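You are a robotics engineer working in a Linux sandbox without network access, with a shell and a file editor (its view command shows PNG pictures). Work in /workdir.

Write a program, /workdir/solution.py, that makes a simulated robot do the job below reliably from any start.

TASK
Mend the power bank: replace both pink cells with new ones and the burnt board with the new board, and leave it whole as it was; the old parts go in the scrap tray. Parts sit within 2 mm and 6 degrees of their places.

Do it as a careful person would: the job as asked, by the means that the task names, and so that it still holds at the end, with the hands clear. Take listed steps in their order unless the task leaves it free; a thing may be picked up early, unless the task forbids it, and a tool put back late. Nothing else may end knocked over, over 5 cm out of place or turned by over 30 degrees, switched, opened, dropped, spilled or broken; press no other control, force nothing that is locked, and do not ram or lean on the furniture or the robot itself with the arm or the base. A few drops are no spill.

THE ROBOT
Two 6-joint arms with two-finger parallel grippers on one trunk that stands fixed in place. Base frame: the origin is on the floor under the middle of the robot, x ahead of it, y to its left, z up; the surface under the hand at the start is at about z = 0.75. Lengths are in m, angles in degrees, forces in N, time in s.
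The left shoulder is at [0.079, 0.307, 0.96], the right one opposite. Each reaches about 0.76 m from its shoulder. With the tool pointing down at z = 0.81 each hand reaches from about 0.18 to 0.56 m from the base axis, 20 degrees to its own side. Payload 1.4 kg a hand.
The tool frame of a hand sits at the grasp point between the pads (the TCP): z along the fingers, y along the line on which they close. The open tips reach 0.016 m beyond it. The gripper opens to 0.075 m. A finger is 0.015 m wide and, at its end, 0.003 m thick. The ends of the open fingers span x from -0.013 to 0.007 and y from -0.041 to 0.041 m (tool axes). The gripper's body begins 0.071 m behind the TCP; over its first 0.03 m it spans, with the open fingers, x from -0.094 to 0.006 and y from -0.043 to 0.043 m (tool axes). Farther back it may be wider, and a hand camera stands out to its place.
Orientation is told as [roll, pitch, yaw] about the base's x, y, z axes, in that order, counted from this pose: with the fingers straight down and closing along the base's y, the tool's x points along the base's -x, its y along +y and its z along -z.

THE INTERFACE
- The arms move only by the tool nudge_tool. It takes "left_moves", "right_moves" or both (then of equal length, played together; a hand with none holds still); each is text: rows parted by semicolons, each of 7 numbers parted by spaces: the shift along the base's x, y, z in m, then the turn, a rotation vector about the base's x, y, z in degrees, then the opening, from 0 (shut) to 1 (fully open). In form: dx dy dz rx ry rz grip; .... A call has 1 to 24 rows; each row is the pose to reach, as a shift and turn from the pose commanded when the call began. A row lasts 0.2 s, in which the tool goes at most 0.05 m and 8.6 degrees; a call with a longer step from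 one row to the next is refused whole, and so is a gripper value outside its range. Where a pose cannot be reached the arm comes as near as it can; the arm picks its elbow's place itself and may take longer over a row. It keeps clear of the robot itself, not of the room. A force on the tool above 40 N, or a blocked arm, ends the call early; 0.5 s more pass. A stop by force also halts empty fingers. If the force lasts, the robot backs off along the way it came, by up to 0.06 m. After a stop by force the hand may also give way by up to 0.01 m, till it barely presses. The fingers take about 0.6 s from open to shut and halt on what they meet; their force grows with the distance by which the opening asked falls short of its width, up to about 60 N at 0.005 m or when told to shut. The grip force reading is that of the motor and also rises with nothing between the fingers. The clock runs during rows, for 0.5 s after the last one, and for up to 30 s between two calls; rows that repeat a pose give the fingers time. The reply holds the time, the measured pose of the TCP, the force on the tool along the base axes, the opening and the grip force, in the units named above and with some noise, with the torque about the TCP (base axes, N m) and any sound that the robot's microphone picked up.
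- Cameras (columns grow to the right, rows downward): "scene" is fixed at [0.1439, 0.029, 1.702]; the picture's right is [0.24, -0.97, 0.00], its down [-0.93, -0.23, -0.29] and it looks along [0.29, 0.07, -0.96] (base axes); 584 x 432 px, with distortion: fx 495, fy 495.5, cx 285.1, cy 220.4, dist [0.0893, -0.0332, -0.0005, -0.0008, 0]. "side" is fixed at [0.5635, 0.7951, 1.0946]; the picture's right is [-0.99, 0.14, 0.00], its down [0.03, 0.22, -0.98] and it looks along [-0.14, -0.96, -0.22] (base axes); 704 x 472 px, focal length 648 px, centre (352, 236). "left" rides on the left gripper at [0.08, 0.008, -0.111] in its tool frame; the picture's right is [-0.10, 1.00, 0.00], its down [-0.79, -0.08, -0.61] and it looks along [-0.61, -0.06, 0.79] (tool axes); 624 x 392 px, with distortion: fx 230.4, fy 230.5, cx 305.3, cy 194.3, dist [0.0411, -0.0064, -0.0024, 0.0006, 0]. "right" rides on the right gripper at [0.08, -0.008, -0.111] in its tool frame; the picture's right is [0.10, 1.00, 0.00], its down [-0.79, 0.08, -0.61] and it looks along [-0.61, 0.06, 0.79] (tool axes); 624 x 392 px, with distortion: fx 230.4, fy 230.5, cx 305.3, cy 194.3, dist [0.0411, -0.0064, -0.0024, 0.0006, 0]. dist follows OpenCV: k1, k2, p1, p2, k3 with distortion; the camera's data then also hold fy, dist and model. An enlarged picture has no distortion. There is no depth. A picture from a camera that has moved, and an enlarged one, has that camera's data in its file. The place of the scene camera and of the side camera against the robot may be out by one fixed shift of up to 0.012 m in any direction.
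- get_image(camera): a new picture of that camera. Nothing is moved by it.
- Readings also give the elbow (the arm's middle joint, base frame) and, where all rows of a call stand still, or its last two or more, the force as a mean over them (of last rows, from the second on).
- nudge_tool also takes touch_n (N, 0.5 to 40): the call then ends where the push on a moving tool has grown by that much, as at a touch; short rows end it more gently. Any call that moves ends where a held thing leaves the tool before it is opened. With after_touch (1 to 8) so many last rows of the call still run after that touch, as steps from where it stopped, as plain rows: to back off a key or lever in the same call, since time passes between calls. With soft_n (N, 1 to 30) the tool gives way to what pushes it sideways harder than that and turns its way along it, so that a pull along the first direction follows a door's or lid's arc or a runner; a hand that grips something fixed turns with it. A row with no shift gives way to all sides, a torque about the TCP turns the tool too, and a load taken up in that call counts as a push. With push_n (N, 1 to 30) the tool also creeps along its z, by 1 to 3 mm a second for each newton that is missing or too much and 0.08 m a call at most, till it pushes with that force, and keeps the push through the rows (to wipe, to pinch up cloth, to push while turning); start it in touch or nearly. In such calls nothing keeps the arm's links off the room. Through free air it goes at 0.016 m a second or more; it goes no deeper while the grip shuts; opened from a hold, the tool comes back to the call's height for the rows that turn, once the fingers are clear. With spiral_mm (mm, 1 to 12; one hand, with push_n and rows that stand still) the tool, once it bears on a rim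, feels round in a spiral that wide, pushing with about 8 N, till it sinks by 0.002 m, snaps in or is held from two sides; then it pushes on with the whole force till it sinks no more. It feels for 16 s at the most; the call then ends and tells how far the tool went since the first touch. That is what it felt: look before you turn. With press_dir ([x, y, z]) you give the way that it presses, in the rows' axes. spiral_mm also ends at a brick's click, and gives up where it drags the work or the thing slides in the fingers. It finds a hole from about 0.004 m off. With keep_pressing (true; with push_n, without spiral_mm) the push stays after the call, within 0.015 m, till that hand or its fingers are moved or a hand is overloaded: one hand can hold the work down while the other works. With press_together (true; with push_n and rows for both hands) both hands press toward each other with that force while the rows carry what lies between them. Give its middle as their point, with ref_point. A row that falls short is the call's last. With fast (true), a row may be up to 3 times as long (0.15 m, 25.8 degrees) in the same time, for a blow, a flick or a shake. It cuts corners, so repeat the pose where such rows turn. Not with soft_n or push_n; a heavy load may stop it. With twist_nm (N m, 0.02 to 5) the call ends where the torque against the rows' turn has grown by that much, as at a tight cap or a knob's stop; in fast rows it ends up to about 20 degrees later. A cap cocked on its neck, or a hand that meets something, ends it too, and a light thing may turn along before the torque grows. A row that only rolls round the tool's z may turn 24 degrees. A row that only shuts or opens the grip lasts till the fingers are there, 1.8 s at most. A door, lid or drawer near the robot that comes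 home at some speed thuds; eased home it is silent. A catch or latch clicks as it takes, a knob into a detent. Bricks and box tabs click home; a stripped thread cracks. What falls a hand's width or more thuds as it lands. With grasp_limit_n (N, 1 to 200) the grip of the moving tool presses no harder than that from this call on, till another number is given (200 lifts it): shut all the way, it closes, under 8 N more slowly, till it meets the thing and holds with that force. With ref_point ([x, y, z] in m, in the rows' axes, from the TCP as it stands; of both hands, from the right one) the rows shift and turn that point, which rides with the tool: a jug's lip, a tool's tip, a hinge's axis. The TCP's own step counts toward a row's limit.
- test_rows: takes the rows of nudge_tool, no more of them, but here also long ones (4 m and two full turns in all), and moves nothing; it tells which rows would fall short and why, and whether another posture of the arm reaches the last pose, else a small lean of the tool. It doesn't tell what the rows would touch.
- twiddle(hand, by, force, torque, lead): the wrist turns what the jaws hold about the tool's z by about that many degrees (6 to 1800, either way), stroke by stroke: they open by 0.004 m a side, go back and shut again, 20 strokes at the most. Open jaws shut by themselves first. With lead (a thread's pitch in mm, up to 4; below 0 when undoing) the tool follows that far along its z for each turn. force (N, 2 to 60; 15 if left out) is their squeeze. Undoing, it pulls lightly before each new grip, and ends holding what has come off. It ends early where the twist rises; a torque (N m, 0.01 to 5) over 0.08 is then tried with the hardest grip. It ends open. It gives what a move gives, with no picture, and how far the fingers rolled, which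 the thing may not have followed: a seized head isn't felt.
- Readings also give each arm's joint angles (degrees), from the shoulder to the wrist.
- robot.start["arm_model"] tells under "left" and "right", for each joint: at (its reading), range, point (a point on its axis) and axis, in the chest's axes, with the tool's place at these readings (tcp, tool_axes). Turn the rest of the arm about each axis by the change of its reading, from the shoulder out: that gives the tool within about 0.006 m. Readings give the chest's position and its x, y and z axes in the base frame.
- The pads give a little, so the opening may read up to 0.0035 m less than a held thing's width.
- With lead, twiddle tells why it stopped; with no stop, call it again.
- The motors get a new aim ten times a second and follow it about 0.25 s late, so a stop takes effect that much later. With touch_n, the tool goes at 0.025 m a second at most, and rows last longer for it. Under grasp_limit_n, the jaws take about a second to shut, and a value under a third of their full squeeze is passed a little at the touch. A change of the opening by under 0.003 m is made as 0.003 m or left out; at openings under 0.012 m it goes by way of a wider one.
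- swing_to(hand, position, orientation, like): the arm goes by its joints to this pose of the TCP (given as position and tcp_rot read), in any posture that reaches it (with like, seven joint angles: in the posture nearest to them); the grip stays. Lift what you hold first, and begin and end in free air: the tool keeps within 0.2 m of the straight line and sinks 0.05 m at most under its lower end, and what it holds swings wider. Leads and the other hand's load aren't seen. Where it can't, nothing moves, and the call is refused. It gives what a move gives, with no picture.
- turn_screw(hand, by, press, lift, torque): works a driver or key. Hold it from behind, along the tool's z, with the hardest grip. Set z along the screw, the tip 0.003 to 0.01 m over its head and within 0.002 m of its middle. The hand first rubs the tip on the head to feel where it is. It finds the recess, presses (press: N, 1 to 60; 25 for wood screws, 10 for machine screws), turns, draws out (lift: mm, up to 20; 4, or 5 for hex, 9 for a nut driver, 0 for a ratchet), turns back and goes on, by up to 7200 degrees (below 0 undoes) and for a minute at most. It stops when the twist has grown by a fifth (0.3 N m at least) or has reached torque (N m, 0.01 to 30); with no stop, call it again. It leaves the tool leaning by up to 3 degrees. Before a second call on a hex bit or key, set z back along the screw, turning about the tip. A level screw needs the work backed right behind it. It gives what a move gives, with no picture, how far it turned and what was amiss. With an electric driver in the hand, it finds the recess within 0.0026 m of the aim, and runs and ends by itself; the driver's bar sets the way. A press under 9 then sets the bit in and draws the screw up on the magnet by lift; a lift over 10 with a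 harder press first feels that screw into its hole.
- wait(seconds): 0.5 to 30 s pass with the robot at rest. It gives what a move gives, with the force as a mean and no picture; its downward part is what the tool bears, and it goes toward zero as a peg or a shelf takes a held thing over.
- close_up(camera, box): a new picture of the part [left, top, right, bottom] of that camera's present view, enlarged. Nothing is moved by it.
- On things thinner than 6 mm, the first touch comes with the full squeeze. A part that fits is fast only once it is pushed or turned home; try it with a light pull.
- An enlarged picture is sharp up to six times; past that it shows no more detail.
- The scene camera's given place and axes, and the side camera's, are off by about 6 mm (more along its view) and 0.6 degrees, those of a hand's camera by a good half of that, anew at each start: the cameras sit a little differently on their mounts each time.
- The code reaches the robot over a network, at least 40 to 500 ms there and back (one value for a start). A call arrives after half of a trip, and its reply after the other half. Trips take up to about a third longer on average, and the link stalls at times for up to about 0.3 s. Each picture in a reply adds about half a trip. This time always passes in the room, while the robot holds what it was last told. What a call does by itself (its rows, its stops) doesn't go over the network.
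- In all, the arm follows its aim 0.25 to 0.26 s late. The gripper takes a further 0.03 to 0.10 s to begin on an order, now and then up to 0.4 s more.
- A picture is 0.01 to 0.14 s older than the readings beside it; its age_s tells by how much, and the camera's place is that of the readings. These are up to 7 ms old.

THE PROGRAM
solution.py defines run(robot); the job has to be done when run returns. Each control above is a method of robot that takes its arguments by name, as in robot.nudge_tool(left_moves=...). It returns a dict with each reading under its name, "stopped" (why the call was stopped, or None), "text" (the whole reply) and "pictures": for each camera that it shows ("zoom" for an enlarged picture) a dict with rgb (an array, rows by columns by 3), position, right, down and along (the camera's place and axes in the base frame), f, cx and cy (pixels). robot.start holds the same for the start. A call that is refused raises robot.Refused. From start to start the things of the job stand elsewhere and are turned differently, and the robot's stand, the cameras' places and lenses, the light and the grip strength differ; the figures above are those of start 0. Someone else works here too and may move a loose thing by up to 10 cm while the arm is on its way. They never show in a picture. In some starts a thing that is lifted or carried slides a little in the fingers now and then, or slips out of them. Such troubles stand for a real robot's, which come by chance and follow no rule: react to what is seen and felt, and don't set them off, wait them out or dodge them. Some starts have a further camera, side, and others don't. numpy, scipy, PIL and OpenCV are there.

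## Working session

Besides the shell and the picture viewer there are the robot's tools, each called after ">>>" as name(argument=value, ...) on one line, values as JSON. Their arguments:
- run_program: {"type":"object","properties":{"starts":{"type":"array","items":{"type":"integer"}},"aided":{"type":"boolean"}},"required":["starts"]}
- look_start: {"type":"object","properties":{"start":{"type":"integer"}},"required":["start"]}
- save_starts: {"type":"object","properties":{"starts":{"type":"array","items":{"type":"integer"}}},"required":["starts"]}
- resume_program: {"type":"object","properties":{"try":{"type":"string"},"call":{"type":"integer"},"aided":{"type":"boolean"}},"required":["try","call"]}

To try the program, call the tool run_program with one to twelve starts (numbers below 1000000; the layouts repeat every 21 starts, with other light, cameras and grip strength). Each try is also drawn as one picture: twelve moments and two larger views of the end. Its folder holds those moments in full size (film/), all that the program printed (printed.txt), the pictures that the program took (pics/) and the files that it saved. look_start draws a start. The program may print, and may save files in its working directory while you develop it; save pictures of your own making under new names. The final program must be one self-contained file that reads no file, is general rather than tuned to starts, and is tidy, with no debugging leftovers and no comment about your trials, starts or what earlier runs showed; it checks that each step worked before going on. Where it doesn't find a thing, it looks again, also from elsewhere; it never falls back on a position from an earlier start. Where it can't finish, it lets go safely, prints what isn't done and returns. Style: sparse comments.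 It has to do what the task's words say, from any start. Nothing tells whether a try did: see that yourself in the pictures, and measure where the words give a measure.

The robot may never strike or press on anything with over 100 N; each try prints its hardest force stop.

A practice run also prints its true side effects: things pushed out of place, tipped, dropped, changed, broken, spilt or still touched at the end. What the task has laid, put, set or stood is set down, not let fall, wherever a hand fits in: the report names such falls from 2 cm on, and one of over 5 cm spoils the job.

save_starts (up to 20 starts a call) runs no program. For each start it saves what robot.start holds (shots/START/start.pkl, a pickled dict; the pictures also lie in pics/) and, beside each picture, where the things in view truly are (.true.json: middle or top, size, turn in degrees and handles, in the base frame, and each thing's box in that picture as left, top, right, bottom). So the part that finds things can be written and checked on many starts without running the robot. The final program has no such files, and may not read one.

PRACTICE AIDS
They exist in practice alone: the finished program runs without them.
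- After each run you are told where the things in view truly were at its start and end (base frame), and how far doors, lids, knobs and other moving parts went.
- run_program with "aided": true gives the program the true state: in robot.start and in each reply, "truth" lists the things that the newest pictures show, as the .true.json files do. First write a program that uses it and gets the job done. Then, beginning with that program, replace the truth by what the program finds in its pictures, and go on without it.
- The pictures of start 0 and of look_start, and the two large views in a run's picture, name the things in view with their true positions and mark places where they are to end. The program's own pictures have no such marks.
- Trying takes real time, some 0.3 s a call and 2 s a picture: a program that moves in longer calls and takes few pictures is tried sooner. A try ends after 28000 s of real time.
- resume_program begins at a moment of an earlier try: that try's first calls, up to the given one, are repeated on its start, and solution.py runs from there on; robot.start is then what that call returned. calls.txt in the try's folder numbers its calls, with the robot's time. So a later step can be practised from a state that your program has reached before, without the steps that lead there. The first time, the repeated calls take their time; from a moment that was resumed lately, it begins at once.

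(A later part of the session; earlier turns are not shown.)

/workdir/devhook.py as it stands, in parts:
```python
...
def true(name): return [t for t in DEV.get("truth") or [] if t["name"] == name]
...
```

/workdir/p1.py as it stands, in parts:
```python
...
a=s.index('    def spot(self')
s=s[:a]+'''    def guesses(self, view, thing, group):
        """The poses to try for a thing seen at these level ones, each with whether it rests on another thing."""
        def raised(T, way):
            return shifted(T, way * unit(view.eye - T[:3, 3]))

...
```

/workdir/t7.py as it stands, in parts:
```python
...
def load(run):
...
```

```bash
cd /workdir; cat src/d_shapes.py src/e_colour.py
```

```text
# ---------------------------------------------------------------- what the things look like (mm)

TABLE = 0.75
PINK, RED, GREEN = (0.8, -0.3, 0.0), (1.0, -0.5, -0.5), (-0.6, 1.0, -0.4)
YELLOW, BLUE, BROWN = (0.3, 0.7, -1.0), (-1.0, 0.0, 1.0), (0.9, 0.3, -0.8)


def both(make):
    return [make(1), make(-1)]


def span(a, b, side):
    return tuple(sorted((a * side, b * side)))


@functools.lru_cache(None)
def finger_shape(width):
    front = np.array([(4.1, 2.67, 16), (4.57, 7.57, -12.1), (4.96, 18.95, -40)])
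    back = np.array([(-6.1, 0, 16), (-19.1, 0, 1.6), (-31.2, 0, -18)])
    lines, solids = [], []
    for s in (1, -1):
        def put(P):
            return (np.asarray(P, float) + (0, width / 2, 0)) * (1, s, 1)
        for i in (0, 1):
            lines.append(edge(*put(front[i:i + 2]), (0, s, 0), DARK, 1.5))
            if width > 40:
                lines.append(edge(*put(back[i:i + 2]), (0, -s, 0), DARK, 1.5, 0.5))
        lines.append(edge(*put([(4.1, 0, 16), (4.1, 1.6, 16)]), (0.7, 0, 0.7), DARK, 0.4, 2))
        for ends in (((16, -6, 2.7), (-12, -34, 7.6)), ((-12, -34, 7.6), (-62, -96, 27))):
            solids.append(Solid(put([(x, y, z) for z, rear, thick in ends for x in (5, rear) for y in (0, thick)]) * MM))
    solids.append(block((-96, 12), (-50, 50), (-200, -68)))
    return Shape([Marks(*lines)], solids)


def cell_shape(colour, band, hue):
    drum = Drum(9, [(-31.7, 23.6, colour), (23.6, 31, RED)], [(-31.7, -1, colour), (23.6, 1, band), (31, 1, RED)])
    return Shape([drum], [rod((-31.7, 31), 8.8)], [(hue, (-31, 23), (-8, 8)), ("red", (24, 32), (-8, 8))])


def board_shape(card, hue):
    plate = block((-10.5, 10.5), (-22.5, 22.5), (0, 1.8))
    shells = both(lambda s: block((-10.7, 2.6), span(8.4, 21.2, s), (1.8, 7.8)))
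    parts = [Facets(plate, card, 1.5)] + [Facets(solid, LIGHT, 1.5, skip=("z", "x")) for solid in shells]
    parts += both(lambda s: patch([(-10.7, y * s, z) for y, z in ((8.9, 2.2), (20.7, 2.2), (20.7, 6.9), (8.9, 6.9))], DARK, 1.5))
    chips = [block((3, 10), (-3.5, 3.5), (1.6, 6)), block((-11, -5), (-4, 4), (1.6, 4.5))]
    paint = [(hue, (3, 10.5), (-22, 22)), (hue, (-5, 3), (-8, 8))] + both(lambda s: ("pale", (-10, 2), span(9, 21, s)))
    return Shape(parts, [plate] + chips + shells, paint)


def case_shape():
    profile = np.array([(32.7, 2), (36.5, 2), (36.5, 17.7), (34.1, 17.7), (32.7, 15.5)])
    parts = [patch(oblong((42.6, 60.2), (-21.6, 21.6), 26.5), LIGHT, 2.0, -0.5),
             patch([(-64.7, y, z) for y, z in ((-28.5, 0), (28.5, 0), (28.5, 8), (-28.5, 8))], DARK, 1.5, facing=(-1, 0, 0))]
    parts += both(lambda s: patch([(x, 28.5 * s, z) for x, z in ((-64.7, 0), (38, 0), (38, 8), (-64.7, 8))], DARK, 3.0, 0.7,
                                  facing=(0, s, 0)))
    solids = [block((-64.5, -62.5), (-28, 28), (0, 8)), block((-64.5, 38), (-28, 28), (0, 2)),
              prism([(38, 0), (66, 0), (66, 24), (63, 26.4), (41, 26.4), (38, 24)], (-28.5, 28.5))]
    for y in (16, -16):
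        plus, minus = (prism(profile * (s, 1), (y - 6, y + 6)) for s in (1, -1))
        solids += [plus, minus, block((-64.5, 38), span(26.4, 28.3, y / 16), (0, 8))]
        parts += [Facets(plus, RED, 1.2, skip=("z",)), Facets(prism(profile[2:] * (-1, 1), (y - 6, y + 6)), LIGHT, 0.7),
                  patch(oblong((-22.5, -17.9), (y + 1, y + 4.6), 3.2), LIGHT, 1.0),
                  patch(oblong((20.6, 22.6), (y - 4.5, y + 4.5), 3.2), RED, 1.0)]
    return Shape(parts, solids, [("dark", (39, 66), (-28, 28))])


def clip_shape():
    plate, stem = block((-6.7, 6.7), (-25.1, 25.1), (12.4, 13.9)), block((-6.8, 6.8), (-5.3, 5.3), (0, 12.4))
    lips = both(lambda s: block((-6.7, 6.7), span(23.8, 25.1, s), (9.4, 12.4)))
    return Shape([Facets(plate, YELLOW, 1.5)] + [Facets(solid, YELLOW, 1.5, skip=("Z",)) for solid in [stem] + lips],
                 [plate, stem] + lips, [("yellow", (-6.7, 6.7), (-25, 25))])


def toppled(shape, quarters, paint):
    """A shape that has fallen over by so many quarter turns about y."""
    T = turn(1, 90 * quarters)
    corners = apply(T, shape.corners)
    T = shifted(T, (-(corners[:, 0].min() + corners[:, 0].max()) / 2, 0, -corners[:, 2].min()))
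    return Shape([Placed(shape, T)], shape.at(T), paint)


def lid_shape():
    body = block((-51.7, 51.7), (-28.7, 28.7), (0, 17.6))
    return Shape([Facets(body, LIGHT, shaded=True, skip=("xz", "Xz")),
                  patch([(38, -8.2, 17.6), (38, 8.2, 17.6), (48, 0, 17.6)], DARK, 1.5)],
                 [body], [("white", (-51, 51), (-28, 28))])


def tray_shape():
    walls = (both(lambda s: block(span(45.5, 50, s), (-62.5, 62.5), (0, 30)))
             + both(lambda s: block((-50, 50), span(58, 62.5, s), (0, 30))))
    body = block((-50, 50), (-62.5, 62.5), (0, 30))
    return Shape([Facets(body, RED, 3.0, skip=("xy", "xY", "Xy", "XY"))], walls, [("red", (-50, 50), (-62, 62))], walls)


CASE, CLIP, LID, TRAY = case_shape(), clip_shape(), lid_shape(), tray_shape()
CLIP_ON_SIDE = toppled(CLIP, 1, [("yellow", (-7, 5), (-5, 5)), ("yellow", (5.5, 7), (-25, 25))])
CLIP_ON_BACK = toppled(CLIP, 2, [("yellow", (-6.7, 6.7), (-5, 5))])
CLIPS = CLIP, CLIP_ON_SIDE, CLIP_ON_BACK
OLD_CELL, NEW_CELL = cell_shape(PINK, (0, 0.3, 0.7), "pink"), cell_shape(GREEN, (-0.7, 0.7, 0), "green")
OLD_BOARD, NEW_BOARD = board_shape(BROWN, "brown"), board_shape(BLUE, "navy")
SEATS = {"lid": pose((-0.0139, 0, 0.0087)), "clip": pose((0, 0, 0.0098)), "board": pose((-0.0504, 0, 0.0087)),
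         "left cell": pose((0.0002, 0.016, 0.0129)), "right cell": pose((0.0002, -0.016, 0.0129))}


# ---------------------------------------------------------------- spotting things by their colours

HUES = {
    "green": lambda r, b, light: ramp(np.minimum(-r, -b), 0.1, 0.35),
    "red": lambda r, b, light: ramp(np.minimum(r, r - b), 0.35, 0.7),
    "pink": lambda r, b, light: ramp(np.minimum(r, r + b + 0.08), 0.1, 0.22) * ramp(light, -0.2, 0.15) * ramp(r, 0.8, 0.6),
    "yellow": lambda r, b, light: ramp(-b - r, 0.25, 0.55) * ramp(r, -0.2, 0.0),
    "blue": lambda r, b, light: ramp(b - r, 0.05, 0.5) * ramp(b, -0.05, 0.15),
    "navy": lambda r, b, light: ramp(b - r, 0.05, 0.4) * ramp(b, -0.05, 0.15) * ramp(light, 0.8, 0.35),
    "brown": lambda r, b, light: ramp(-b, 0.17, 0.35) * ramp(r, -0.1, 0.05) * ramp(light, 0.6, 0.3),
    "white": lambda r, b, light: ramp(light, 0.3, 0.6) * ramp(np.hypot(r - 0.06, b + 0.12), 0.25, 0.15),
    "pale": lambda r, b, light: ramp(light, 0.05, 0.45),
    "dark": lambda r, b, light: ramp(-light, 0.1, 0.4),
}


def tones(rgb):
    """Redness, blueness and lightness, on log scales."""
    r, g, b = np.moveaxis(np.log(rgb + 6), -1, 0)
    return np.stack([r - g, b - g, (r + g + b) / 3], -1)


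def usual_tone(samples):
    """The commonest tone among the darker samples: that of the bench mat."""
    dim = samples[samples[:, 2] <= np.percentile(samples[:, 2], 75)]
    dim = dim[::1 + len(dim) // 1500]
    near = np.linalg.norm(dim[:, None, :2] - dim[:, :2], axis=-1) < 0.035
    return np.median(dim[near[near.sum(1).argmax()]], 0)


def hue_at(view, hue, P):
    """How much of a hue a view shows at a grid of points."""
    tone = tones(view.sample(view.project(P), 0.6)) - view.mat
    return (HUES[hue](*np.moveaxis(tone, -1, 0)) * view.shows(P)).astype(np.float32)


def grid(x, y, z, step):
    X, Y = np.meshgrid(np.arange(*x, step), np.arange(*y, step), indexing="ij")
    return np.stack([X, Y, np.full_like(X, z)], -1)


def stencil(paint, yaw, step, alone):
    """Weights that favour a hue on these patches and, with alone, its absence round them."""
    half = math.ceil((max(math.hypot(np.abs(x).max(), np.abs(y).max()) for _, x, y in paint) + 7) * MM / step)
    P = grid(*[(-half * step, (half + 0.5) * step)] * 2, 0.0, step) @ turn(2, yaw)[:3, :3] / MM
    out = np.min([np.maximum(np.abs(P[..., 0] - np.mean(x)) - np.ptp(x) / 2, np.abs(P[..., 1] - np.mean(y)) - np.ptp(y) / 2)
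                  for _, x, y in paint], axis=0)
    inner, ring = ramp(out, 1, -1), ramp(np.abs(out - 4.5), 3.5, 2)
    return (inner / inner.sum() - alone * ring / ring.sum()).astype(np.float32)


def hue_shares(shape):
    areas = {}
    for hue, x, y in shape.paint:
        areas[hue] = areas.get(hue, 0) + np.ptp(x) * np.ptp(y)
    return {hue: area ** 0.5 / sum(a ** 0.5 for a in areas.values()) for hue, area in areas.items()}


def reversals(shape):
    """Half turns that a shape may be mistaken by: about its middle, and about its largest patch."""
    _, x, y = max(shape.paint, key=lambda patch: np.ptp(patch[1]) * np.ptp(patch[2]))
    return [turn(2, 180)] + ([flat(sum(x) * MM, sum(y) * MM, 0, 180)] if abs(sum(x)) > 20 else [])


def candidates(view, shape, z, window, count=14):
    """The level poses in a window of the bench at which a view shows a shape's colours best."""
    step = 2 * MM if norm(shape.high - shape.low) < 0.09 else 3 * MM
    P = grid(*window, z + 0.8 * shape.high[2], step)
    yaws = np.arange(0, 360, 10)
    score = np.ones((len(yaws),) + P.shape[:2], np.float32)
    shares = hue_shares(shape)
    for hue, share in shares.items():
        image, paint = hue_at(view, hue, P), [p for p in shape.paint if p[0] == hue]
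        main = hue == max(shares, key=shares.get)
        for i, yaw in enumerate(yaws):
            match = cv2.filter2D(image, -1, stencil(paint, yaw, step, main), borderType=cv2.BORDER_CONSTANT)
            score[i] *= (np.maximum(match, 0) + (0 if main else 0.1)) ** share
    tops = np.argwhere((score == ndimage.maximum_filter(score, (9, 9, 9), mode=("wrap", "nearest", "nearest"))) & (score > 0.22))
    tops = tops[np.argsort(-score[tuple(tops.T)])[:count]]
    return [flat(*P[i, j, :2], z, yaws[k]) for k, i, j in tops]


def painted(view, shape, T):
    """How well a view bears out a shape's paint at T."""
    total, shares = 1.0, hue_shares(shape)
    for hue, share in shares.items():
        P = np.vstack([grid(np.multiply(x, MM), np.multiply(y, MM), 0.7 * shape.high[2], 1.5 * MM).reshape(-1, 3)
                       for name, x, y in shape.paint if name == hue])
        total *= max(hue_at(view, hue, apply(T, P)[None]).mean(), 0.25 * (share < max(shares.values()))) ** share
    return total


def bottle_votes(view, ground):
    """For each place on the bench: how much a bottle's label, blue over green, shows above it."""
    towards = np.arctan2(*np.moveaxis((view.eye - ground)[..., 1::-1], -1, 0))
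    votes = 0
    for a in np.linspace(-0.9, 0.9, 7):
        P = ground + 0.04 * np.stack([np.cos(towards + a), np.sin(towards + a), 0 * towards], -1)
        votes += np.minimum(hue_at(view, "blue", P + 0.193 * UP), hue_at(view, "green", P + 0.168 * UP)) / 7
    return votes
```

```bash
cd /workdir; python3 - <<'E'
import json,glob
seen={}
for f in sorted(glob.glob('shots/*/pics/*.true.json')):
    st=int(f.split('/')[1]); t=json.load(open(f)); t=t if isinstance(t,list) else t.get('things',t)
    for x in t:
        if 'cell' in x['name'] and 'clip' not in x['name']: seen.setdefault(st%21,{})[(x['name'][:3],tuple(x['centre']))]=x.get('tilt')
for k in sorted(seen): print(k,seen[k])
t=json.load(open('shots/155/pics/000_scene.true.json')); t=t if isinstance(t,list) else t.get('things',t)
for x in t:
    if 'cell' in x['name'] or 'tray' in x['name']: print(x)
E
grep -h -B12 TRUE runs/06[0256]*/log.txt | grep -h "TRUE" | awk '{print $NF}' | sort -n | uniq -c | tr '\n' ';'
```

```text
0 {('new', (0.629, 0.052, 0.759)): 0, ('new', (0.519, -0.003, 0.759)): 0}
1 {('new', (0.404, -0.022, 0.759)): 0, ('new', (0.518, 0.341, 0.759)): 0}
2 {('new', (0.463, 0.18, 0.759)): 45, ('new', (0.494, 0.058, 0.759)): 0}
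3 {('new', (0.367, 0.317, 0.763)): 68, ('new', (0.452, 0.077, 0.759)): 0}
4 {('new', (0.387, 0.316, 0.759)): 0, ('new', (0.4, 0.153, 0.763)): 0, ('new', (0.401, 0.153, 0.763)): 0}
5 {('new', (0.582, 0.08, 0.759)): 0, ('new', (0.632, 0.135, 0.759)): 0, ('new', (0.632, 0.134, 0.759)): 0}
6 {('new', (0.469, 0.116, 0.759)): 0, ('new', (0.618, -0.069, 0.759)): 0}
7 {('new', (0.585, -0.128, 0.759)): 0, ('new', (0.268, 0.153, 0.759)): 0}
8 {('new', (0.482, 0.102, 0.759)): 0, ('new', (0.402, 0.265, 0.759)): 0}
9 {('new', (0.559, -0.13, 0.759)): 0, ('new', (0.282, 0.107, 0.759)): 158}
10 {('new', (0.597, 0.2, 0.759)): 0, ('new', (0.606, 0.088, 0.759)): 0}
11 {('new', (0.416, 0.331, 0.759)): 0, ('new', (0.498, 0.155, 0.759)): 0}
12 {('new', (0.494, 0.02, 0.759)): 0, ('new', (0.484, 0.197, 0.759)): 0}
13 {('new', (0.556, 0.063, 0.759)): 0, ('new', (0.582, 0.296, 0.759)): 85}
14 {('new', (0.253, -0.158, 0.759)): 0, ('new', (0.32, -0.055, 0.759)): 0}
15 {('new', (0.505, -0.012, 0.759)): 0, ('new', (0.282, 0.271, 0.759)): 0}
16 {('new', (0.465, 0.132, 0.759)): 154, ('new', (0.226, 0.059, 0.759)): 0}
17 {('new', (0.342, 0.031, 0.759)): 0, ('new', (0.675, 0.042, 0.759)): 0}
18 {('new', (0.464, 0.232, 0.759)): 0, ('new', (0.276, 0.294, 0.759)): 0}
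19 {('new', (0.338, -0.097, 0.759)): 0, ('new', (0.302, 0.243, 0.759)): 0}
{'name': 'new green cell', 'centre': [0.482, 0.102, 0.759], 'size': [0.065, 0.018, 0.018], 'yaw': -25.0, 'tilt': 0, 'foot_top_z': [0.75, 0.768], 'box': [273, 339, 313, 362]}
{'name': 'new green cell', 'centre': [0.402, 0.265, 0.759], 'size': [0.065, 0.018, 0.018], 'yaw': 160.0, 'tilt': 0, 'foot_top_z': [0.75, 0.768], 'box': [378, 377, 418, 405]}
{'name': 'scrap tray', 'top': [0.535, -0.17, 0.754], 'size': [0.092, 0.116], 'yaw': -172.0}
{'name': 'white spares tray', 'centre': [0.363, 0.088, 0.756], 'size': [0.13, 0.13, 0.013], 'yaw': -90.0, 'tilt': 0, 'foot_top_z': [0.75, 0.763], 'box': [285, 248, 388, 350]}
{'name': 'red scrap tray', 'centre': [0.535, -0.17, 0.765], 'size': [0.1, 0.125, 0.03], 'yaw': -172.0, 'tilt': 0, 'foot_top_z': [0.75, 0.78], 'box': [117, 215, 208, 301]}
    130 0;     24 1;      8 2;      2 3;      1 4;      2 8;      1 9;      1 10;      4 11;      1 12;      2 15;      1 16;      1 18;      4 20;      1 21;      2 22;      1 23;      1 24;      1 31;      1 32;      1 44;      1 45;      1 48;      1 61;      2 66;      1 85;      1 86;      1 128;      1 133;      1 136;      1 138;      1 158;
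```

```bash
cd /workdir; python3 -m pyflakes --version; python3 -m pycodestyle --version; awk 'length>120{print FILENAME":"FNR": "length}' src/*.py | wc -l;  awk 'length>120{print FILENAME":"FNR": "$0}' src/*.py | sed 's/src\///; s/_[a-z]*.py//'; cat src/*.py > /tmp/all.py; python3 - <<'E'
import ast,re,collections
s=open('/tmp/all.py').read(); t=ast.parse(s)
defs=[]
for n in ast.walk(t):
    if isinstance(n,(ast.FunctionDef,ast.ClassDef)): defs.append(n.name)
    if isinstance(n,ast.Name) and isinstance(n.ctx,ast.Store): defs.append(n.id)
    if isinstance(n,ast.Attribute) and isinstance(n.ctx,ast.Store): defs.append(n.attr)
use=collections.Counter()
for n in ast.walk(t):
    if isinstance(n,ast.Name) and isinstance(n.ctx,ast.Load): use[n.id]+=1
    if isinstance(n,ast.Attribute) and isinstance(n.ctx,ast.Load): use[n.attr]+=1
print('unused',sorted({d for d in defs if not use[d]}))
for f in ast.walk(t):
    if isinstance(f,ast.FunctionDef):
        loads={n.id for n in ast.walk(f) if isinstance(n,ast.Name) and isinstance(n.ctx,ast.Load)}
        st={n.id for n in ast.walk(f) if isinstance(n,ast.Name) and isinstance(n.ctx,ast.Store)}|{a.arg for a in f.args.args}
        if st-loads-{'_','self'}: print(f.name,st-loads-{'_','self'})
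E
```

```text
40
a:71:     return np.asarray(P, float) @ np.swapaxes(T[..., :3, :3], -1, -2) + (T[:3, 3] if T.ndim == 2 else T[..., None, :3, 3])
b:45:         places.append(places[-1] + length * (ahead * np.cos(rise * DEG)[..., None] + up * np.sin(rise * DEG)[..., None]))
b:75:     return (4 * np.maximum(0, 1.5 - room / 12) ** 2 + 5 * np.maximum(0, 6 - room) + 8 * np.maximum(0, q - LIMITS[:, 1])).sum(-1)
b:162:         # The readings are truest straight ahead of the shoulder: there the joints' errors turn the tool without shifting it.
b:163:         self.discount = jacobian(hand, ik(hand, pose(root(hand) + (0.26, 0, -0.09)) @ DOWN)) * np.repeat([1, 0], 3)[:, None]
c:81:             depths = [np.linalg.norm(np.cross(solid.corners[on[:, i]] - ends[0] * MM, along), axis=1).max() for i in pair]
c:172:         self.bulk = [(solid.corners.min(0), solid.corners.max(0)) for solid in bulk] if bulk else [(self.low, self.high)]
d:32:             solids.append(Solid(put([(x, y, z) for z, rear, thick in ends for x in (5, rear) for y in (0, thick)]) * MM))
d:46:     parts += both(lambda s: patch([(-10.7, y * s, z) for y, z in ((8.9, 2.2), (20.7, 2.2), (20.7, 6.9), (8.9, 6.9))], DARK, 1.5))
d:55:              patch([(-64.7, y, z) for y, z in ((-28.5, 0), (28.5, 0), (28.5, 8), (-28.5, 8))], DARK, 1.5, facing=(-1, 0, 0))]
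d:56:     parts += both(lambda s: patch([(x, 28.5 * s, z) for x, z in ((-64.7, 0), (38, 0), (38, 8), (-64.7, 8))], DARK, 3.0, 0.7,
e:8:     "pink": lambda r, b, light: ramp(np.minimum(r, r + b + 0.08), 0.1, 0.22) * ramp(light, -0.2, 0.15) * ramp(r, 0.8, 0.6),
e:48:     out = np.min([np.maximum(np.abs(P[..., 0] - np.mean(x)) - np.ptp(x) / 2, np.abs(P[..., 1] - np.mean(y)) - np.ptp(y) / 2)
e:80:     tops = np.argwhere((score == ndimage.maximum_filter(score, (9, 9, 9), mode=("wrap", "nearest", "nearest"))) & (score > 0.22))
f:39:         refit(other, found.T, yaw).merit > found.merit + 0.1 for other in CLIPS if other is not shape for yaw in (0, 180))
f:136:             return View(self.link.call("close_up", camera=camera, box=self.frame(camera, points, margin))["pictures"]["zoom"], camera)
f:163:                     solids += other.shape.at(there, MM * (0.8 if other.arm else 0 if other.seat or other is self.case else 4))
f:188:             doubt = 2 * self.estimate.doubt(self.errors(view.camera, thing)) + np.diag(sigmas(extra, 1, 0.4, extra) ** 2)
f:211:         arm = {(view.camera, "zero"): Arm.ZERO / 2, (view.camera, "foot"): sigmas(2, 2, 0, 0)} if view.camera in HANDS else {}
f:242:         firm, slid, unturned = (axes * np.square([slide * MM, 0.8 * MM, slide * MM, 1.5 * DEG, pitch * DEG, 1.5 * DEG]) @ axes.T
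g:88:                     labels[covered(view, np.vstack([solid.corners + 4 * MM * d for d in np.r_[np.eye(3), -np.eye(3)]]))] = UNSEEN
g:144:         return [(thing, self.sight.where(thing)) for thing in self.sight.things if not (thing.arm or thing.seat or thing in skip)]
g:158:             cost += np.max([0 * cost] + [squeeze(column_gap(outline_gap(Q, *box), Q[..., 2] - top) - radius[low], wanted[low])
g:174:             cost += 8 * (who is arm) * ramp(np.linalg.norm((poses - failed) / (0.25, 0.25, 0.25, 0.02), axis=(1, 2)), 1.5, 0.5)
g:208:             T[:, 2, 3] = np.interp(t * spans[-1], spans, fk(arm.hand, knots)[:, 2, 3]) + rise * ramp(0.5 - abs(t - 0.5), 0, 0.2)
g:226:         path, excess, option = best([([], rise) for rise in (0, 0.02, 0.05, 0.1)] + [(high[:1], 0), (high[1:], 0), (high, 0)])
h:66:     """A quick cost of reaching a thing at each pose, with the best of these arms, their grasps and the grasps' costs."""
h:72:     """One carry: which arm, its grasp and the roll of a cell under it, where to, and how the other arm holds the case."""
h:93:         """Cost of picking a loose thing up with each grasp, and how the fingers best shift and turn it as they close."""
h:111:         holding = self.hold_costs + self.room.leaning(holder, C @ self.holds, HOLD_N[thing.kind], [rising]) if len(fair) else []
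h:114:             worker = balls(arm, arm.posture(np.array([shifted(T @ G[i], UP * h) for h in (0, 0.03, 0.06)])), gape(thing))
h:150:         spots = SEATS[part.seat] @ np.array([fingertips(*PUSHES[part.kind], turn(2, b) @ turn(1, tilt)) for b, tilt in ways])
h:169:         access = np.min([(self.table(arm, part, poses[some], G, ajar(part)) + liking).min(1) for arm in self.arms], axis=0)
h:222:             spots, berth = self.spots(thing, 500, lambda P: reach(P, firsts) + reach(P, seconds) + 8 * apart(P, poses[0]))
h:225:             legs += cheapest(spots, lambda arm, G: self.table(arm, thing, spots, G, ajar(thing)) + berth[:, None], False)
i:22:         self.old = {"left cell": Thing("pink cell", "cell", OLD_CELL), "right cell": Thing("pink cell", "cell", OLD_CELL),
i:154:         if self.descend(arm, goal, watch, (23, 17, 11, 7, 4, 2, 0), (17, 7)) > 3 and thing.kind == "cell" and not thing.seat:
i:178:         return self.sight.measure_held(self.sight.snap(arm.hand, apply(self.sight.where(thing), thing.shape.corners), 0.008), thing)
i:521:         wants = [(part.base is self.tray, "the %s is not known to be in the scrap tray" % part.name) for part in self.old.values()]
i:522:         wants += [(part.seat, "the %s is not in its place" % part.name) for part in (*self.new.values(), self.clip, self.lid)]
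unused ['FINGERS', '_', 'run']
rows {'focal'}
rows {'focal'}
python3.13: No module named pyflakes
python3.13: No module named pycodestyle
```

```bash
cd /workdir && ls && wc -l src/*.py && awk 'length>120{print FILENAME":"FNR": "$0}' src/*.py; cat build.sh; df -h /workdir | tail -1
```

```text
b2.py
base.py
bench.py
build.sh
c1.py
c2.py
c3.py
c4.py
c5.py
cal.pkl
cal2.pkl
ctx
dev.py
devhook.py
e.py
e1.py
e_insert.py
e_teardown.py
exp1.py
fits_012_start18.pkl
fits_012_start9.pkl
fm.py
fm2.py
lg
log.txt
mc.pkl
mont.py
off.py
offl.py
p1.py
pics
pr.sh
r1.pkl
r1.py
r2.py
r3.py
r4.py
r5.py
r6.py
r7.py
r8.py
runs
shots
sm
snap
solution.py
src
src_old
start0
sub.py
sv.py
t.py
t1.py
t10.py
t11.py
t12.py
t13.py
t14.py
t15.py
t16.py
t17.py
t18.py
t19.py
t2.py
t20.py
t21.py
t22.py
t23.py
t24.py
t25.py
t26.py
t27.py
t28.py
t29.py
t3.py
t30.py
t31.py
t4.py
t5.py
t6.py
t7.py
t8.py
t9.py
v
x.txt
   156 src/a_geom.py
   310 src/b_arm.py
   316 src/c_vision.py
   105 src/d_shapes.py
   102 src/e_colour.py
   345 src/f_sight.py
   233 src/g_room.py
   265 src/h_plan.py
   541 src/i_job.py
  2373 total
src/a_geom.py:71:     return np.asarray(P, float) @ np.swapaxes(T[..., :3, :3], -1, -2) + (T[:3, 3] if T.ndim == 2 else T[..., None, :3, 3])
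src/b_arm.py:45:         places.append(places[-1] + length * (ahead * np.cos(rise * DEG)[..., None] + up * np.sin(rise * DEG)[..., None]))
src/b_arm.py:75:     return (4 * np.maximum(0, 1.5 - room / 12) ** 2 + 5 * np.maximum(0, 6 - room) + 8 * np.maximum(0, q - LIMITS[:, 1])).sum(-1)
src/b_arm.py:162:         # The readings are truest straight ahead of the shoulder: there the joints' errors turn the tool without shifting it.
src/b_arm.py:163:         self.discount = jacobian(hand, ik(hand, pose(root(hand) + (0.26, 0, -0.09)) @ DOWN)) * np.repeat([1, 0], 3)[:, None]
src/c_vision.py:81:             depths = [np.linalg.norm(np.cross(solid.corners[on[:, i]] - ends[0] * MM, along), axis=1).max() for i in pair]
src/c_vision.py:172:         self.bulk = [(solid.corners.min(0), solid.corners.max(0)) for solid in bulk] if bulk else [(self.low, self.high)]
src/d_shapes.py:32:             solids.append(Solid(put([(x, y, z) for z, rear, thick in ends for x in (5, rear) for y in (0, thick)]) * MM))
src/d_shapes.py:46:     parts += both(lambda s: patch([(-10.7, y * s, z) for y, z in ((8.9, 2.2), (20.7, 2.2), (20.7, 6.9), (8.9, 6.9))], DARK, 1.5))
src/d_shapes.py:55:              patch([(-64.7, y, z) for y, z in ((-28.5, 0), (28.5, 0), (28.5, 8), (-28.5, 8))], DARK, 1.5, facing=(-1, 0, 0))]
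src/d_shapes.py:56:     parts += both(lambda s: patch([(x, 28.5 * s, z) for x, z in ((-64.7, 0), (38, 0), (38, 8), (-64.7, 8))], DARK, 3.0, 0.7,
src/e_colour.py:8:     "pink": lambda r, b, light: ramp(np.minimum(r, r + b + 0.08), 0.1, 0.22) * ramp(light, -0.2, 0.15) * ramp(r, 0.8, 0.6),
src/e_colour.py:48:     out = np.min([np.maximum(np.abs(P[..., 0] - np.mean(x)) - np.ptp(x) / 2, np.abs(P[..., 1] - np.mean(y)) - np.ptp(y) / 2)
src/e_colour.py:80:     tops = np.argwhere((score == ndimage.maximum_filter(score, (9, 9, 9), mode=("wrap", "nearest", "nearest"))) & (score > 0.22))
src/f_sight.py:39:         refit(other, found.T, yaw).merit > found.merit + 0.1 for other in CLIPS if other is not shape for yaw in (0, 180))
src/f_sight.py:136:             return View(self.link.call("close_up", camera=camera, box=self.frame(camera, points, margin))["pictures"]["zoom"], camera)
src/f_sight.py:163:                     solids += other.shape.at(there, MM * (0.8 if other.arm else 0 if other.seat or other is self.case else 4))
src/f_sight.py:188:             doubt = 2 * self.estimate.doubt(self.errors(view.camera, thing)) + np.diag(sigmas(extra, 1, 0.4, extra) ** 2)
src/f_sight.py:211:         arm = {(view.camera, "zero"): Arm.ZERO / 2, (view.camera, "foot"): sigmas(2, 2, 0, 0)} if view.camera in HANDS else {}
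src/f_sight.py:242:         firm, slid, unturned = (axes * np.square([slide * MM, 0.8 * MM, slide * MM, 1.5 * DEG, pitch * DEG, 1.5 * DEG]) @ axes.T
src/g_room.py:88:                     labels[covered(view, np.vstack([solid.corners + 4 * MM * d for d in np.r_[np.eye(3), -np.eye(3)]]))] = UNSEEN
src/g_room.py:144:         return [(thing, self.sight.where(thing)) for thing in self.sight.things if not (thing.arm or thing.seat or thing in skip)]
src/g_room.py:158:             cost += np.max([0 * cost] + [squeeze(column_gap(outline_gap(Q, *box), Q[..., 2] - top) - radius[low], wanted[low])
src/g_room.py:174:             cost += 8 * (who is arm) * ramp(np.linalg.norm((poses - failed) / (0.25, 0.25, 0.25, 0.02), axis=(1, 2)), 1.5, 0.5)
src/g_room.py:208:             T[:, 2, 3] = np.interp(t * spans[-1], spans, fk(arm.hand, knots)[:, 2, 3]) + rise * ramp(0.5 - abs(t - 0.5), 0, 0.2)
src/g_room.py:226:         path, excess, option = best([([], rise) for rise in (0, 0.02, 0.05, 0.1)] + [(high[:1], 0), (high[1:], 0), (high, 0)])
src/h_plan.py:66:     """A quick cost of reaching a thing at each pose, with the best of these arms, their grasps and the grasps' costs."""
src/h_plan.py:72:     """One carry: which arm, its grasp and the roll of a cell under it, where to, and how the other arm holds the case."""
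src/h_plan.py:93:         """Cost of picking a loose thing up with each grasp, and how the fingers best shift and turn it as they close."""
src/h_plan.py:111:         holding = self.hold_costs + self.room.leaning(holder, C @ self.holds, HOLD_N[thing.kind], [rising]) if len(fair) else []
src/h_plan.py:114:             worker = balls(arm, arm.posture(np.array([shifted(T @ G[i], UP * h) for h in (0, 0.03, 0.06)])), gape(thing))
src/h_plan.py:150:         spots = SEATS[part.seat] @ np.array([fingertips(*PUSHES[part.kind], turn(2, b) @ turn(1, tilt)) for b, tilt in ways])
src/h_plan.py:169:         access = np.min([(self.table(arm, part, poses[some], G, ajar(part)) + liking).min(1) for arm in self.arms], axis=0)
src/h_plan.py:222:             spots, berth = self.spots(thing, 500, lambda P: reach(P, firsts) + reach(P, seconds) + 8 * apart(P, poses[0]))
src/h_plan.py:225:             legs += cheapest(spots, lambda arm, G: self.table(arm, thing, spots, G, ajar(thing)) + berth[:, None], False)
src/i_job.py:22:         self.old = {"left cell": Thing("pink cell", "cell", OLD_CELL), "right cell": Thing("pink cell", "cell", OLD_CELL),
src/i_job.py:154:         if self.descend(arm, goal, watch, (23, 17, 11, 7, 4, 2, 0), (17, 7)) > 3 and thing.kind == "cell" and not thing.seat:
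src/i_job.py:178:         return self.sight.measure_held(self.sight.snap(arm.hand, apply(self.sight.where(thing), thing.shape.corners), 0.008), thing)
src/i_job.py:521:         wants = [(part.base is self.tray, "the %s is not known to be in the scrap tray" % part.name) for part in self.old.values()]
src/i_job.py:522:         wants += [(part.seat, "the %s is not in its place" % part.name) for part in (*self.new.values(), self.clip, self.lid)]
#!/bin/sh
# build.sh final | dev ['python line']
cd /workdir
case $1 in
final) cat src/*.py > solution.py;;
dev) cat src/*.py devhook.py > solution.py; echo "$2" >> solution.py;;
esac
python3 -c "import ast;ast.parse(open('solution.py').read())"
python3 -m pyflakes solution.py 2>/dev/null | head
/dev/vda        252G   27G   55G  34% /
```

```bash
cd /workdir && mkdir -p snap/pre_tidy && cp src/*.py snap/pre_tidy/ && cat src/a_geom.py src/b_arm.py
```

```text
"""Mend the power bank: open it, swap both cells and the board, and close it again."""
import contextlib
import copy
import functools
import itertools
import math

import cv2
import numpy as np
from scipy import ndimage
from scipy.spatial import ConvexHull
from scipy.spatial.transform import Rotation

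MM = 1e-3
DEG = math.pi / 180
HANDS = ("left", "right")
SIDE = {"left": 1, "right": -1}
UP = np.array([0.0, 0.0, 1.0])


class Trouble(Exception):
    """A step did not work out."""


class Missing(Trouble):
    """A thing is not where it was thought to be."""

    def __init__(self, thing):
        super().__init__("the %s is not to be seen" % thing.name)
        thing.lost = True


# ---------------------------------------------------------------- poses

def rot(vector):
    return cv2.Rodrigues(np.asarray(vector, float).reshape(3, 1))[0]


def rotvec(R):
    return Rotation.from_matrix(R[:3, :3]).as_rotvec()


def pose(p=(0, 0, 0), R=None):
    T = np.eye(4)
    T[:3, 3] = p
    if R is not None:
        T[:3, :3] = R[:3, :3]
    return T


def turn(axis, degrees):
    a = np.multiply(degrees, DEG)
    i, j = (axis + 1) % 3, (axis + 2) % 3
    T = np.broadcast_to(np.eye(4), a.shape + (4, 4)).copy()
    T[..., i, i] = T[..., j, j] = np.cos(a)
    T[..., i, j], T[..., j, i] = -np.sin(a), np.sin(a)
    return T


def flat(x, y, z, yaw):
    x, y, z, yaw = np.broadcast_arrays(x, y, z, yaw)
    return shifted(turn(2, yaw), np.stack([x, y, z], -1))


def inv(T):
    return pose(-T[:3, :3].T @ T[:3, 3], T[:3, :3].T)


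def apply(T, P):
    """Points moved by a pose, or by each of many poses."""
    return np.asarray(P, float) @ np.swapaxes(T[..., :3, :3], -1, -2) + (T[:3, 3] if T.ndim == 2 else T[..., None, :3, 3])


def shifted(T, d):
    T = T.copy()
    T[..., :3, 3] += d
    return T


def nudged(T, step):
    return pose(T[:3, 3] + step[:3], rot(step[3:]) @ T[:3, :3])


def gap(A, B):
    """Shift and turn, in outer axes, that take B to A."""
    return np.r_[A[:3, 3] - B[:3, 3], rotvec(A[:3, :3] @ B[:3, :3].T)]


def apart(poses, T):
    return np.linalg.norm(poses[..., :2, 3] - T[:2, 3], axis=-1)


def yaw_of(T):
    return math.atan2(T[1, 0], T[0, 0]) / DEG


def tilt_of(T):
    return math.acos(min(1.0, max(-1.0, T[2, 2]))) / DEG


def wrap(degrees):
    return (degrees + 180) % 360 - 180


def norm(v):
    return float(np.linalg.norm(v))


def unit(v):
    v = np.asarray(v, float)
    return v / np.maximum(np.linalg.norm(v, axis=-1, keepdims=True), 1e-12)


def ramp(value, low, high):
    return np.clip((value - low) / (high - low), 0, 1)


class Solid:
    """A convex body, as corners and half-spaces."""

    def __init__(self, corners, planes=None):
        self.corners = np.asarray(corners, float)
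        if planes is None:
            planes = np.unique(ConvexHull(self.corners).equations.round(6), axis=0)
        self.planes = planes

    def at(self, T, grow=0.0):
        n = self.planes[:, :3] @ T[:3, :3].T
        return Solid(apply(T, self.corners), np.c_[n, self.planes[:, 3] - n @ T[:3, 3] - grow])

    def distance(self, P):
        return (P @ self.planes[:, :3].T + self.planes[:, 3]).max(axis=-1)

    def hides(self, eye, P, slack=0.4 * MM):
        ray = P - eye
        start = self.planes[:, :3] @ eye + self.planes[:, 3]
        rate = ray @ self.planes[:, :3].T
        rate[np.abs(rate) < 1e-12] = 1e-12
        t = -start / rate
        enter = np.where(rate < 0, t, 0).max(axis=1)
        leave = np.where(rate > 0, t, 1).min(axis=1)
        return (np.minimum(leave, 1) - enter) * np.linalg.norm(ray, axis=1) > slack


def block(x, y, z):
    """A box from its spans in mm."""
    return Solid(np.array(list(itertools.product(x, y, z))) * MM)


def prism(profile, y):
    return Solid(np.array([(x, side, z) for x, z in profile for side in y]) * MM)


def rod(x, radius):
    a = np.arange(12) * math.pi / 6
    return Solid(np.array([(e, radius * math.cos(t), radius * math.sin(t)) for e in x for t in a]) * MM)


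# ---------------------------------------------------------------- the arms

DOWN = np.diag([-1.0, 1.0, -1.0, 1.0])
WRIST = np.array([-0.044, 0.0, -0.1663])
UPPER, FORE, NECK, BEND = 0.264, 0.2522, 0.074, 13.77
LIMITS = np.array([[-148, 173], [-88, 118], [2, 175], [-88, 88], [2, 178], [-118, 118]], float)
STIFFNESS = np.array([80, 80, 80, 10, 10, 10.0]) * DEG
FRICTION = np.array([0.14, 0.30, 0.15, 0.13, 0.22, 0.2])
OPEN, TIP, MOST_OVERSHOOT = 75.0, 16.0, 0.12
PARK = np.array([-12.0, -20, 88, 84, 90, 0])


def root(hand):
    return np.array([0.06, 0.3 * SIDE[hand], 0.96])


def ik(hand, T):
    """Joint angles for tool poses; out of reach, the arm comes out straight."""
    side = SIDE[hand]
    x, y, z = np.moveaxis(T[..., :3, 3] + T[..., :3, :3] @ WRIST - root(hand), -1, 0)
    heading = np.arctan2(y, x) / DEG
    M = turn(2, -heading) @ T @ DOWN
    pitch, roll = np.arctan2(M[..., 0, 2], M[..., 2, 2]), np.arctan2(M[..., 1, 0], M[..., 1, 1])
    lean = -np.arcsin(np.clip(M[..., 1, 2], -1, 1))
    r, z = np.hypot(x, y) - 0.02 + NECK * np.sin(pitch), z + NECK * np.cos(pitch)
    d = np.hypot(r, z)
    e = np.arccos(np.clip((d * d - UPPER ** 2 - FORE ** 2) / (2 * UPPER * FORE), -1, 1))
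    shoulder = 90 - (np.arctan2(z, r) + np.arctan2(FORE * np.sin(e), UPPER + FORE * np.cos(e))) / DEG
    elbow = BEND + e / DEG
    return np.stack([-side * heading, shoulder, elbow, 180 + pitch / DEG - shoulder - elbow,
                     90 + side * lean / DEG, side * roll / DEG], -1)


def links(hand, q):
    """Tool pose, the joints' places and the joints' axes."""
    side = SIDE[hand]
    q = np.moveaxis(np.asarray(q, float), -1, 0)
    A = turn(2, -side * q[0])
    ahead, across, up = (A[..., :3, i] for i in range(3))
    pitch = q[1] + q[2] + q[3]
    places = [root(hand) + 0 * up]
    for length, rise in ((0.02, 0 * pitch), (UPPER, 90 - q[1]), (FORE, 90 + BEND - q[1] - q[2]), (NECK, 90 - pitch)):
        places.append(places[-1] + length * (ahead * np.cos(rise * DEG)[..., None] + up * np.sin(rise * DEG)[..., None]))
    B = A @ turn(1, pitch - 180)
    T = B @ turn(0, side * (q[4] - 90)) @ turn(2, side * q[5]) @ DOWN
    T[..., :3, 3] = places[-1] - T[..., :3, :3] @ WRIST
    axes = [-side * up, across, across, across, side * B[..., :3, 0], -side * T[..., :3, 2]]
    return T, np.stack(places + places[-1:], -2), np.stack(axes, -2)


def fk(hand, q):
    return links(hand, q)[0]


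def jacobian(hand, q):
    T, places, axes = links(hand, q)
    return np.vstack([np.cross(axes, T[:3, 3] - places).T, axes.T])


def bend(hand, q, force):
    """How far the soft joints must be aimed beyond q for the tool to press with a force."""
    T, places, axes = links(hand, q)
    return np.cross(axes, T[..., None, :3, 3] - places) @ force / STIFFNESS


def overshoot(hand, q, aim):
    return np.linalg.norm(fk(hand, aim)[..., :3, 3] - fk(hand, q)[..., :3, 3], axis=-1)


def posture_cost(q):
    """Grows as joints near their limits or the elbow nears straight."""
    room = np.minimum(q - LIMITS[:, 0] - (0, 0, 30, 0, 0, 0), LIMITS[:, 1] - q + (0, 0, 0, 8, 0, 0))
    return (4 * np.maximum(0, 1.5 - room / 12) ** 2 + 5 * np.maximum(0, 6 - room) + 8 * np.maximum(0, q - LIMITS[:, 1])).sum(-1)


def between(A, B, t):
    return nudged(A, t * gap(B, A))


class Estimate:
    """One Kalman filter for the arms' errors, the cameras' mounts and the places of things."""

    def __init__(self):
        self.P = np.zeros((0, 0))
        self.value, self.slot = {}, {}

    def set(self, key, value, sigma):
        if key not in self.slot:
            self.slot[key] = slice(len(self.P), len(self.P) + 6)
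            self.P = np.pad(self.P, (0, 6))
        self.value[key] = value
        self.fade(key, np.zeros(6), sigma)

    def fade(self, key, keep, sigma):
        s = self.slot[key]
        self.P[s] *= keep[:, None]
        self.P[:, s] *= keep
        self.P[s, s] += np.diag(np.square(sigma))

    def matrix(self, parts):
        H = np.zeros((6, len(self.P)))
        for key, block in parts.items():
            H[:, self.slot[key]] = block
        return H

    def doubt(self, parts):
        H = self.matrix(parts)
        return H @ self.P @ H.T

    def update(self, parts, miss, noise):
        H = self.matrix(parts)
        K = self.P @ H.T @ np.linalg.inv(H @ self.P @ H.T + noise)
        step = K @ miss
        keep = np.eye(len(self.P)) - K @ H
        self.P = keep @ self.P @ keep.T + K @ noise @ K.T
        for key, s in self.slot.items():
            v = self.value[key]
            self.value[key] = nudged(v, step[s]) if v.ndim == 2 else v + step[s]


def sigmas(shift, height, tilt, yaw):
    return np.array([shift * MM, shift * MM, height * MM, tilt * DEG, tilt * DEG, yaw * DEG])


def lever(r):
    """Takes a small motion to the same motion about a point r further on."""
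    A = np.eye(6)
    A[:3, 3:] = np.cross(r, np.eye(3))
    return A


class Link:
    """The robot, its latest readings, and how many more catches were heard to open than to close."""

    def __init__(self, robot):
        self.robot = robot
        self.now = dict(robot.start)
        self.unsnapped = 0

    def call(self, name, **arguments):
        try:
            reply = getattr(self.robot, name)(**arguments)
        except self.robot.Refused as refusal:
            raise Trouble("%s was refused: %s" % (name, refusal))
        self.now.update(reply)
        heard = " ".join(line for line in reply.get("text", "").splitlines() if line.startswith("heard"))
        self.unsnapped += heard.count("pop") - heard.count("snap")
        return reply


class Arm:
    ZERO = np.array([1.0, 1.2, 1.5, 2.7, 1.5, 2.2])
    PLAY = np.array([0.14, 0.08, 0.08, 0.12, 0.12, 0.12])
    PLAY_SPAN = np.array([0.3, 4, 4, 4, 2, 2])

    def __init__(self, link, estimate, hand):
        self.link, self.estimate, self.hand = link, estimate, hand
        self.opening, self.load = OPEN, None
        self.aim, self.lag, self.adrift = self.joints, np.zeros(6), True
        # The readings are truest straight ahead of the shoulder: there the joints' errors turn the tool without shifting it.
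        self.discount = jacobian(hand, ik(hand, pose(root(hand) + (0.26, 0, -0.09)) @ DOWN)) * np.repeat([1, 0], 3)[:, None]
        estimate.set((hand, "foot"), np.zeros(6), sigmas(3, 3, 0, 0))
        estimate.set((hand, "zero"), np.zeros(6), self.ZERO)
        estimate.set((hand, "play"), np.zeros(6), self.PLAY)
        estimate.set((hand, "mount"), np.eye(4), sigmas(4, 4, 0.4, 0.4))

    @property
    def reading(self):
        now = self.link.now
        R = Rotation.from_euler("xyz", now[self.hand + "_tcp_rot"], degrees=True).as_matrix()
        return pose(now[self.hand + "_position"], R) @ DOWN

    @property
    def joints(self):
        return ik(self.hand, self.reading)

    @property
    def error(self):
        return self.estimate.value[self.hand, "zero"] + self.estimate.value[self.hand, "play"]

    @property
    def offset(self):
        value = self.estimate.value
        return (value[self.hand, "foot"] - self.discount @ value[self.hand, "zero"] * DEG)[:3]

    @property
    def q(self):
        return self.joints + self.error

    @property
    def T(self):
        return self.tool(self.q)

    @property
    def mount(self):
        return self.estimate.value[self.hand, "mount"]

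    @property
    def width(self):
        return self.link.now[self.hand + "_gripper_width"] / MM

    @property
    def force(self):
        """The force that the soft joints put on what the tool touches."""
        J = jacobian(self.hand, self.joints)[:3]
        torque = (self.aim - self.joints) * STIFFNESS
        w = 1 / (FRICTION * STIFFNESS)
        return np.linalg.lstsq((J * w).T, torque * w, rcond=None)[0]

    def tool(self, q):
        """Where the tool truly is in a true posture."""
        return shifted(fk(self.hand, q), self.offset)

    def posture(self, T):
        return ik(self.hand, shifted(T, -self.offset))

    def joints_for(self, T):
        return self.posture(T) - self.error

    def must_reach(self, T):
        if posture_cost(self.joints_for(T)) > 70:
            raise Trouble("a pose is out of the %s arm's reach" % self.hand)

    def above(self, T, height):
        """The pose so many mm over T, drawn towards the shoulder if the arm would be too straight."""
        T = shifted(T, UP * height * MM)
        back = unit((root(self.hand) - T[:3, 3]) * (1, 1, 0))
        for _ in range(int((height - 4) / 4)):
            if self.joints_for(T)[2] < 39:
                T = shifted(T, back * MM)
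        return T

    def rest(self):
        self.link.call("wait", seconds=0.5)

    def settle(self):
        """Make the commanded pose known again by aiming at the pose that is read."""
        now = self.link.now
        self.aim, self.adrift = self.joints, True
        with contextlib.suppress(Trouble):
            self.link.call("swing_to", hand=self.hand, position=list(now[self.hand + "_position"]),
                           orientation=list(now[self.hand + "_tcp_rot"]), like=list(now[self.hand + "_joint angles"]))
            self.adrift = False

    def play(self, aims):
        """Run through joint aims, one row each."""
        before, stopped = self.joints, None
        for i in range(0, len(aims), 18):
            start = fk(self.hand, self.aim)
            rows = [np.r_[gap(fk(self.hand, q), start) / np.repeat([1, DEG], 3), self.opening / OPEN]
                    for q in aims[i:i + 18]]
            text = "; ".join(" ".join("%.6f" % v for v in row) for row in rows)
            reply = self.link.call("nudge_tool", **{self.hand + "_moves": text})
            self.aim = aims[i:i + 18][-1]
            stopped = reply["stopped"] or ("out of reach" if "out of reach" in reply["text"] else None)
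            if stopped:
                self.settle()
                break
        keep = np.exp(-np.abs(self.joints - before) / self.PLAY_SPAN)
        self.estimate.value[self.hand, "play"] *= keep
        self.estimate.fade((self.hand, "play"), keep, self.PLAY * np.sqrt(1 - keep ** 2))
        if self.load and self.opening == 0 and self.width < self.load.width - 5:
            raise Trouble("the %s slipped from the fingers" % self.load.name)
        if stopped:
            raise Trouble("the %s arm was stopped: %s" % (self.hand, stopped))

    def glide(self, corners, step=0.03, least=3):
        """Move the aim through joint-space corners, easing in and out."""
        knots = [self.aim]
        for corner in corners:
            knots += list(np.linspace(knots[-1], np.clip(corner, *LIMITS.T), 9)[1:])
        poses = [fk(self.hand, q) for q in knots]
        moves = np.array([gap(b, a) for a, b in zip(poses, poses[1:])])
        turns = np.maximum(np.linalg.norm(moves[:, 3:], axis=1) / DEG, np.abs(np.diff(knots, axis=0)).max(1))
        rows = np.maximum(np.linalg.norm(moves[:, :3], axis=1) / step, turns / min(6.5, step / 0.0035))
        way = np.r_[0, np.cumsum(rows + 1e-9)]
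        count = max(least, math.ceil(way[-1]) + 2)
        speed = np.minimum(np.minimum(np.arange(1, count + 1), np.arange(count, 0, -1)), 3)
        stops = np.cumsum(speed) / speed.sum() * way[-1]
        self.play(list(np.array([np.interp(stops, way, column) for column in np.array(knots).T]).T))

    def move(self, T, step=0.012):
        """Take the tool along a straight line to T, leading the joints by their friction."""
        self.must_reach(T)
        start = self.T
        count = 1 + int(norm(gap(T, start)[:3]) / 0.01)
        path = [self.joints_for(between(start, T, (i + 1) / count)) for i in range(count)]
        self.lag = np.clip((path[-1] - self.joints) / 0.5, -1, 1) * FRICTION
        self.glide([q + self.lag for q in path], step)

    def creep(self, T, gain=0.6):
        """A short step to T that makes up for how the joints have been trailing their aim."""
        self.lag += gain * (self.aim - self.joints - self.lag)
        self.glide([self.joints_for(T) + self.lag], 0.004, 2)

    def press(self, newtons):
        """Bear down on what the tool touches."""
        q = self.joints
        lead = bend(self.hand, q, -newtons * UP)
        self.glide([q + lead * min(1, MOST_OVERSHOOT / overshoot(self.hand, q, q + lead))], 0.012)

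    def relax(self):
        self.press(2)
        self.glide([self.joints], 0.02)

    def grip(self, opening):
        self.opening = min(OPEN, max(0.0, opening))
        self.play([self.aim] * 3)
```

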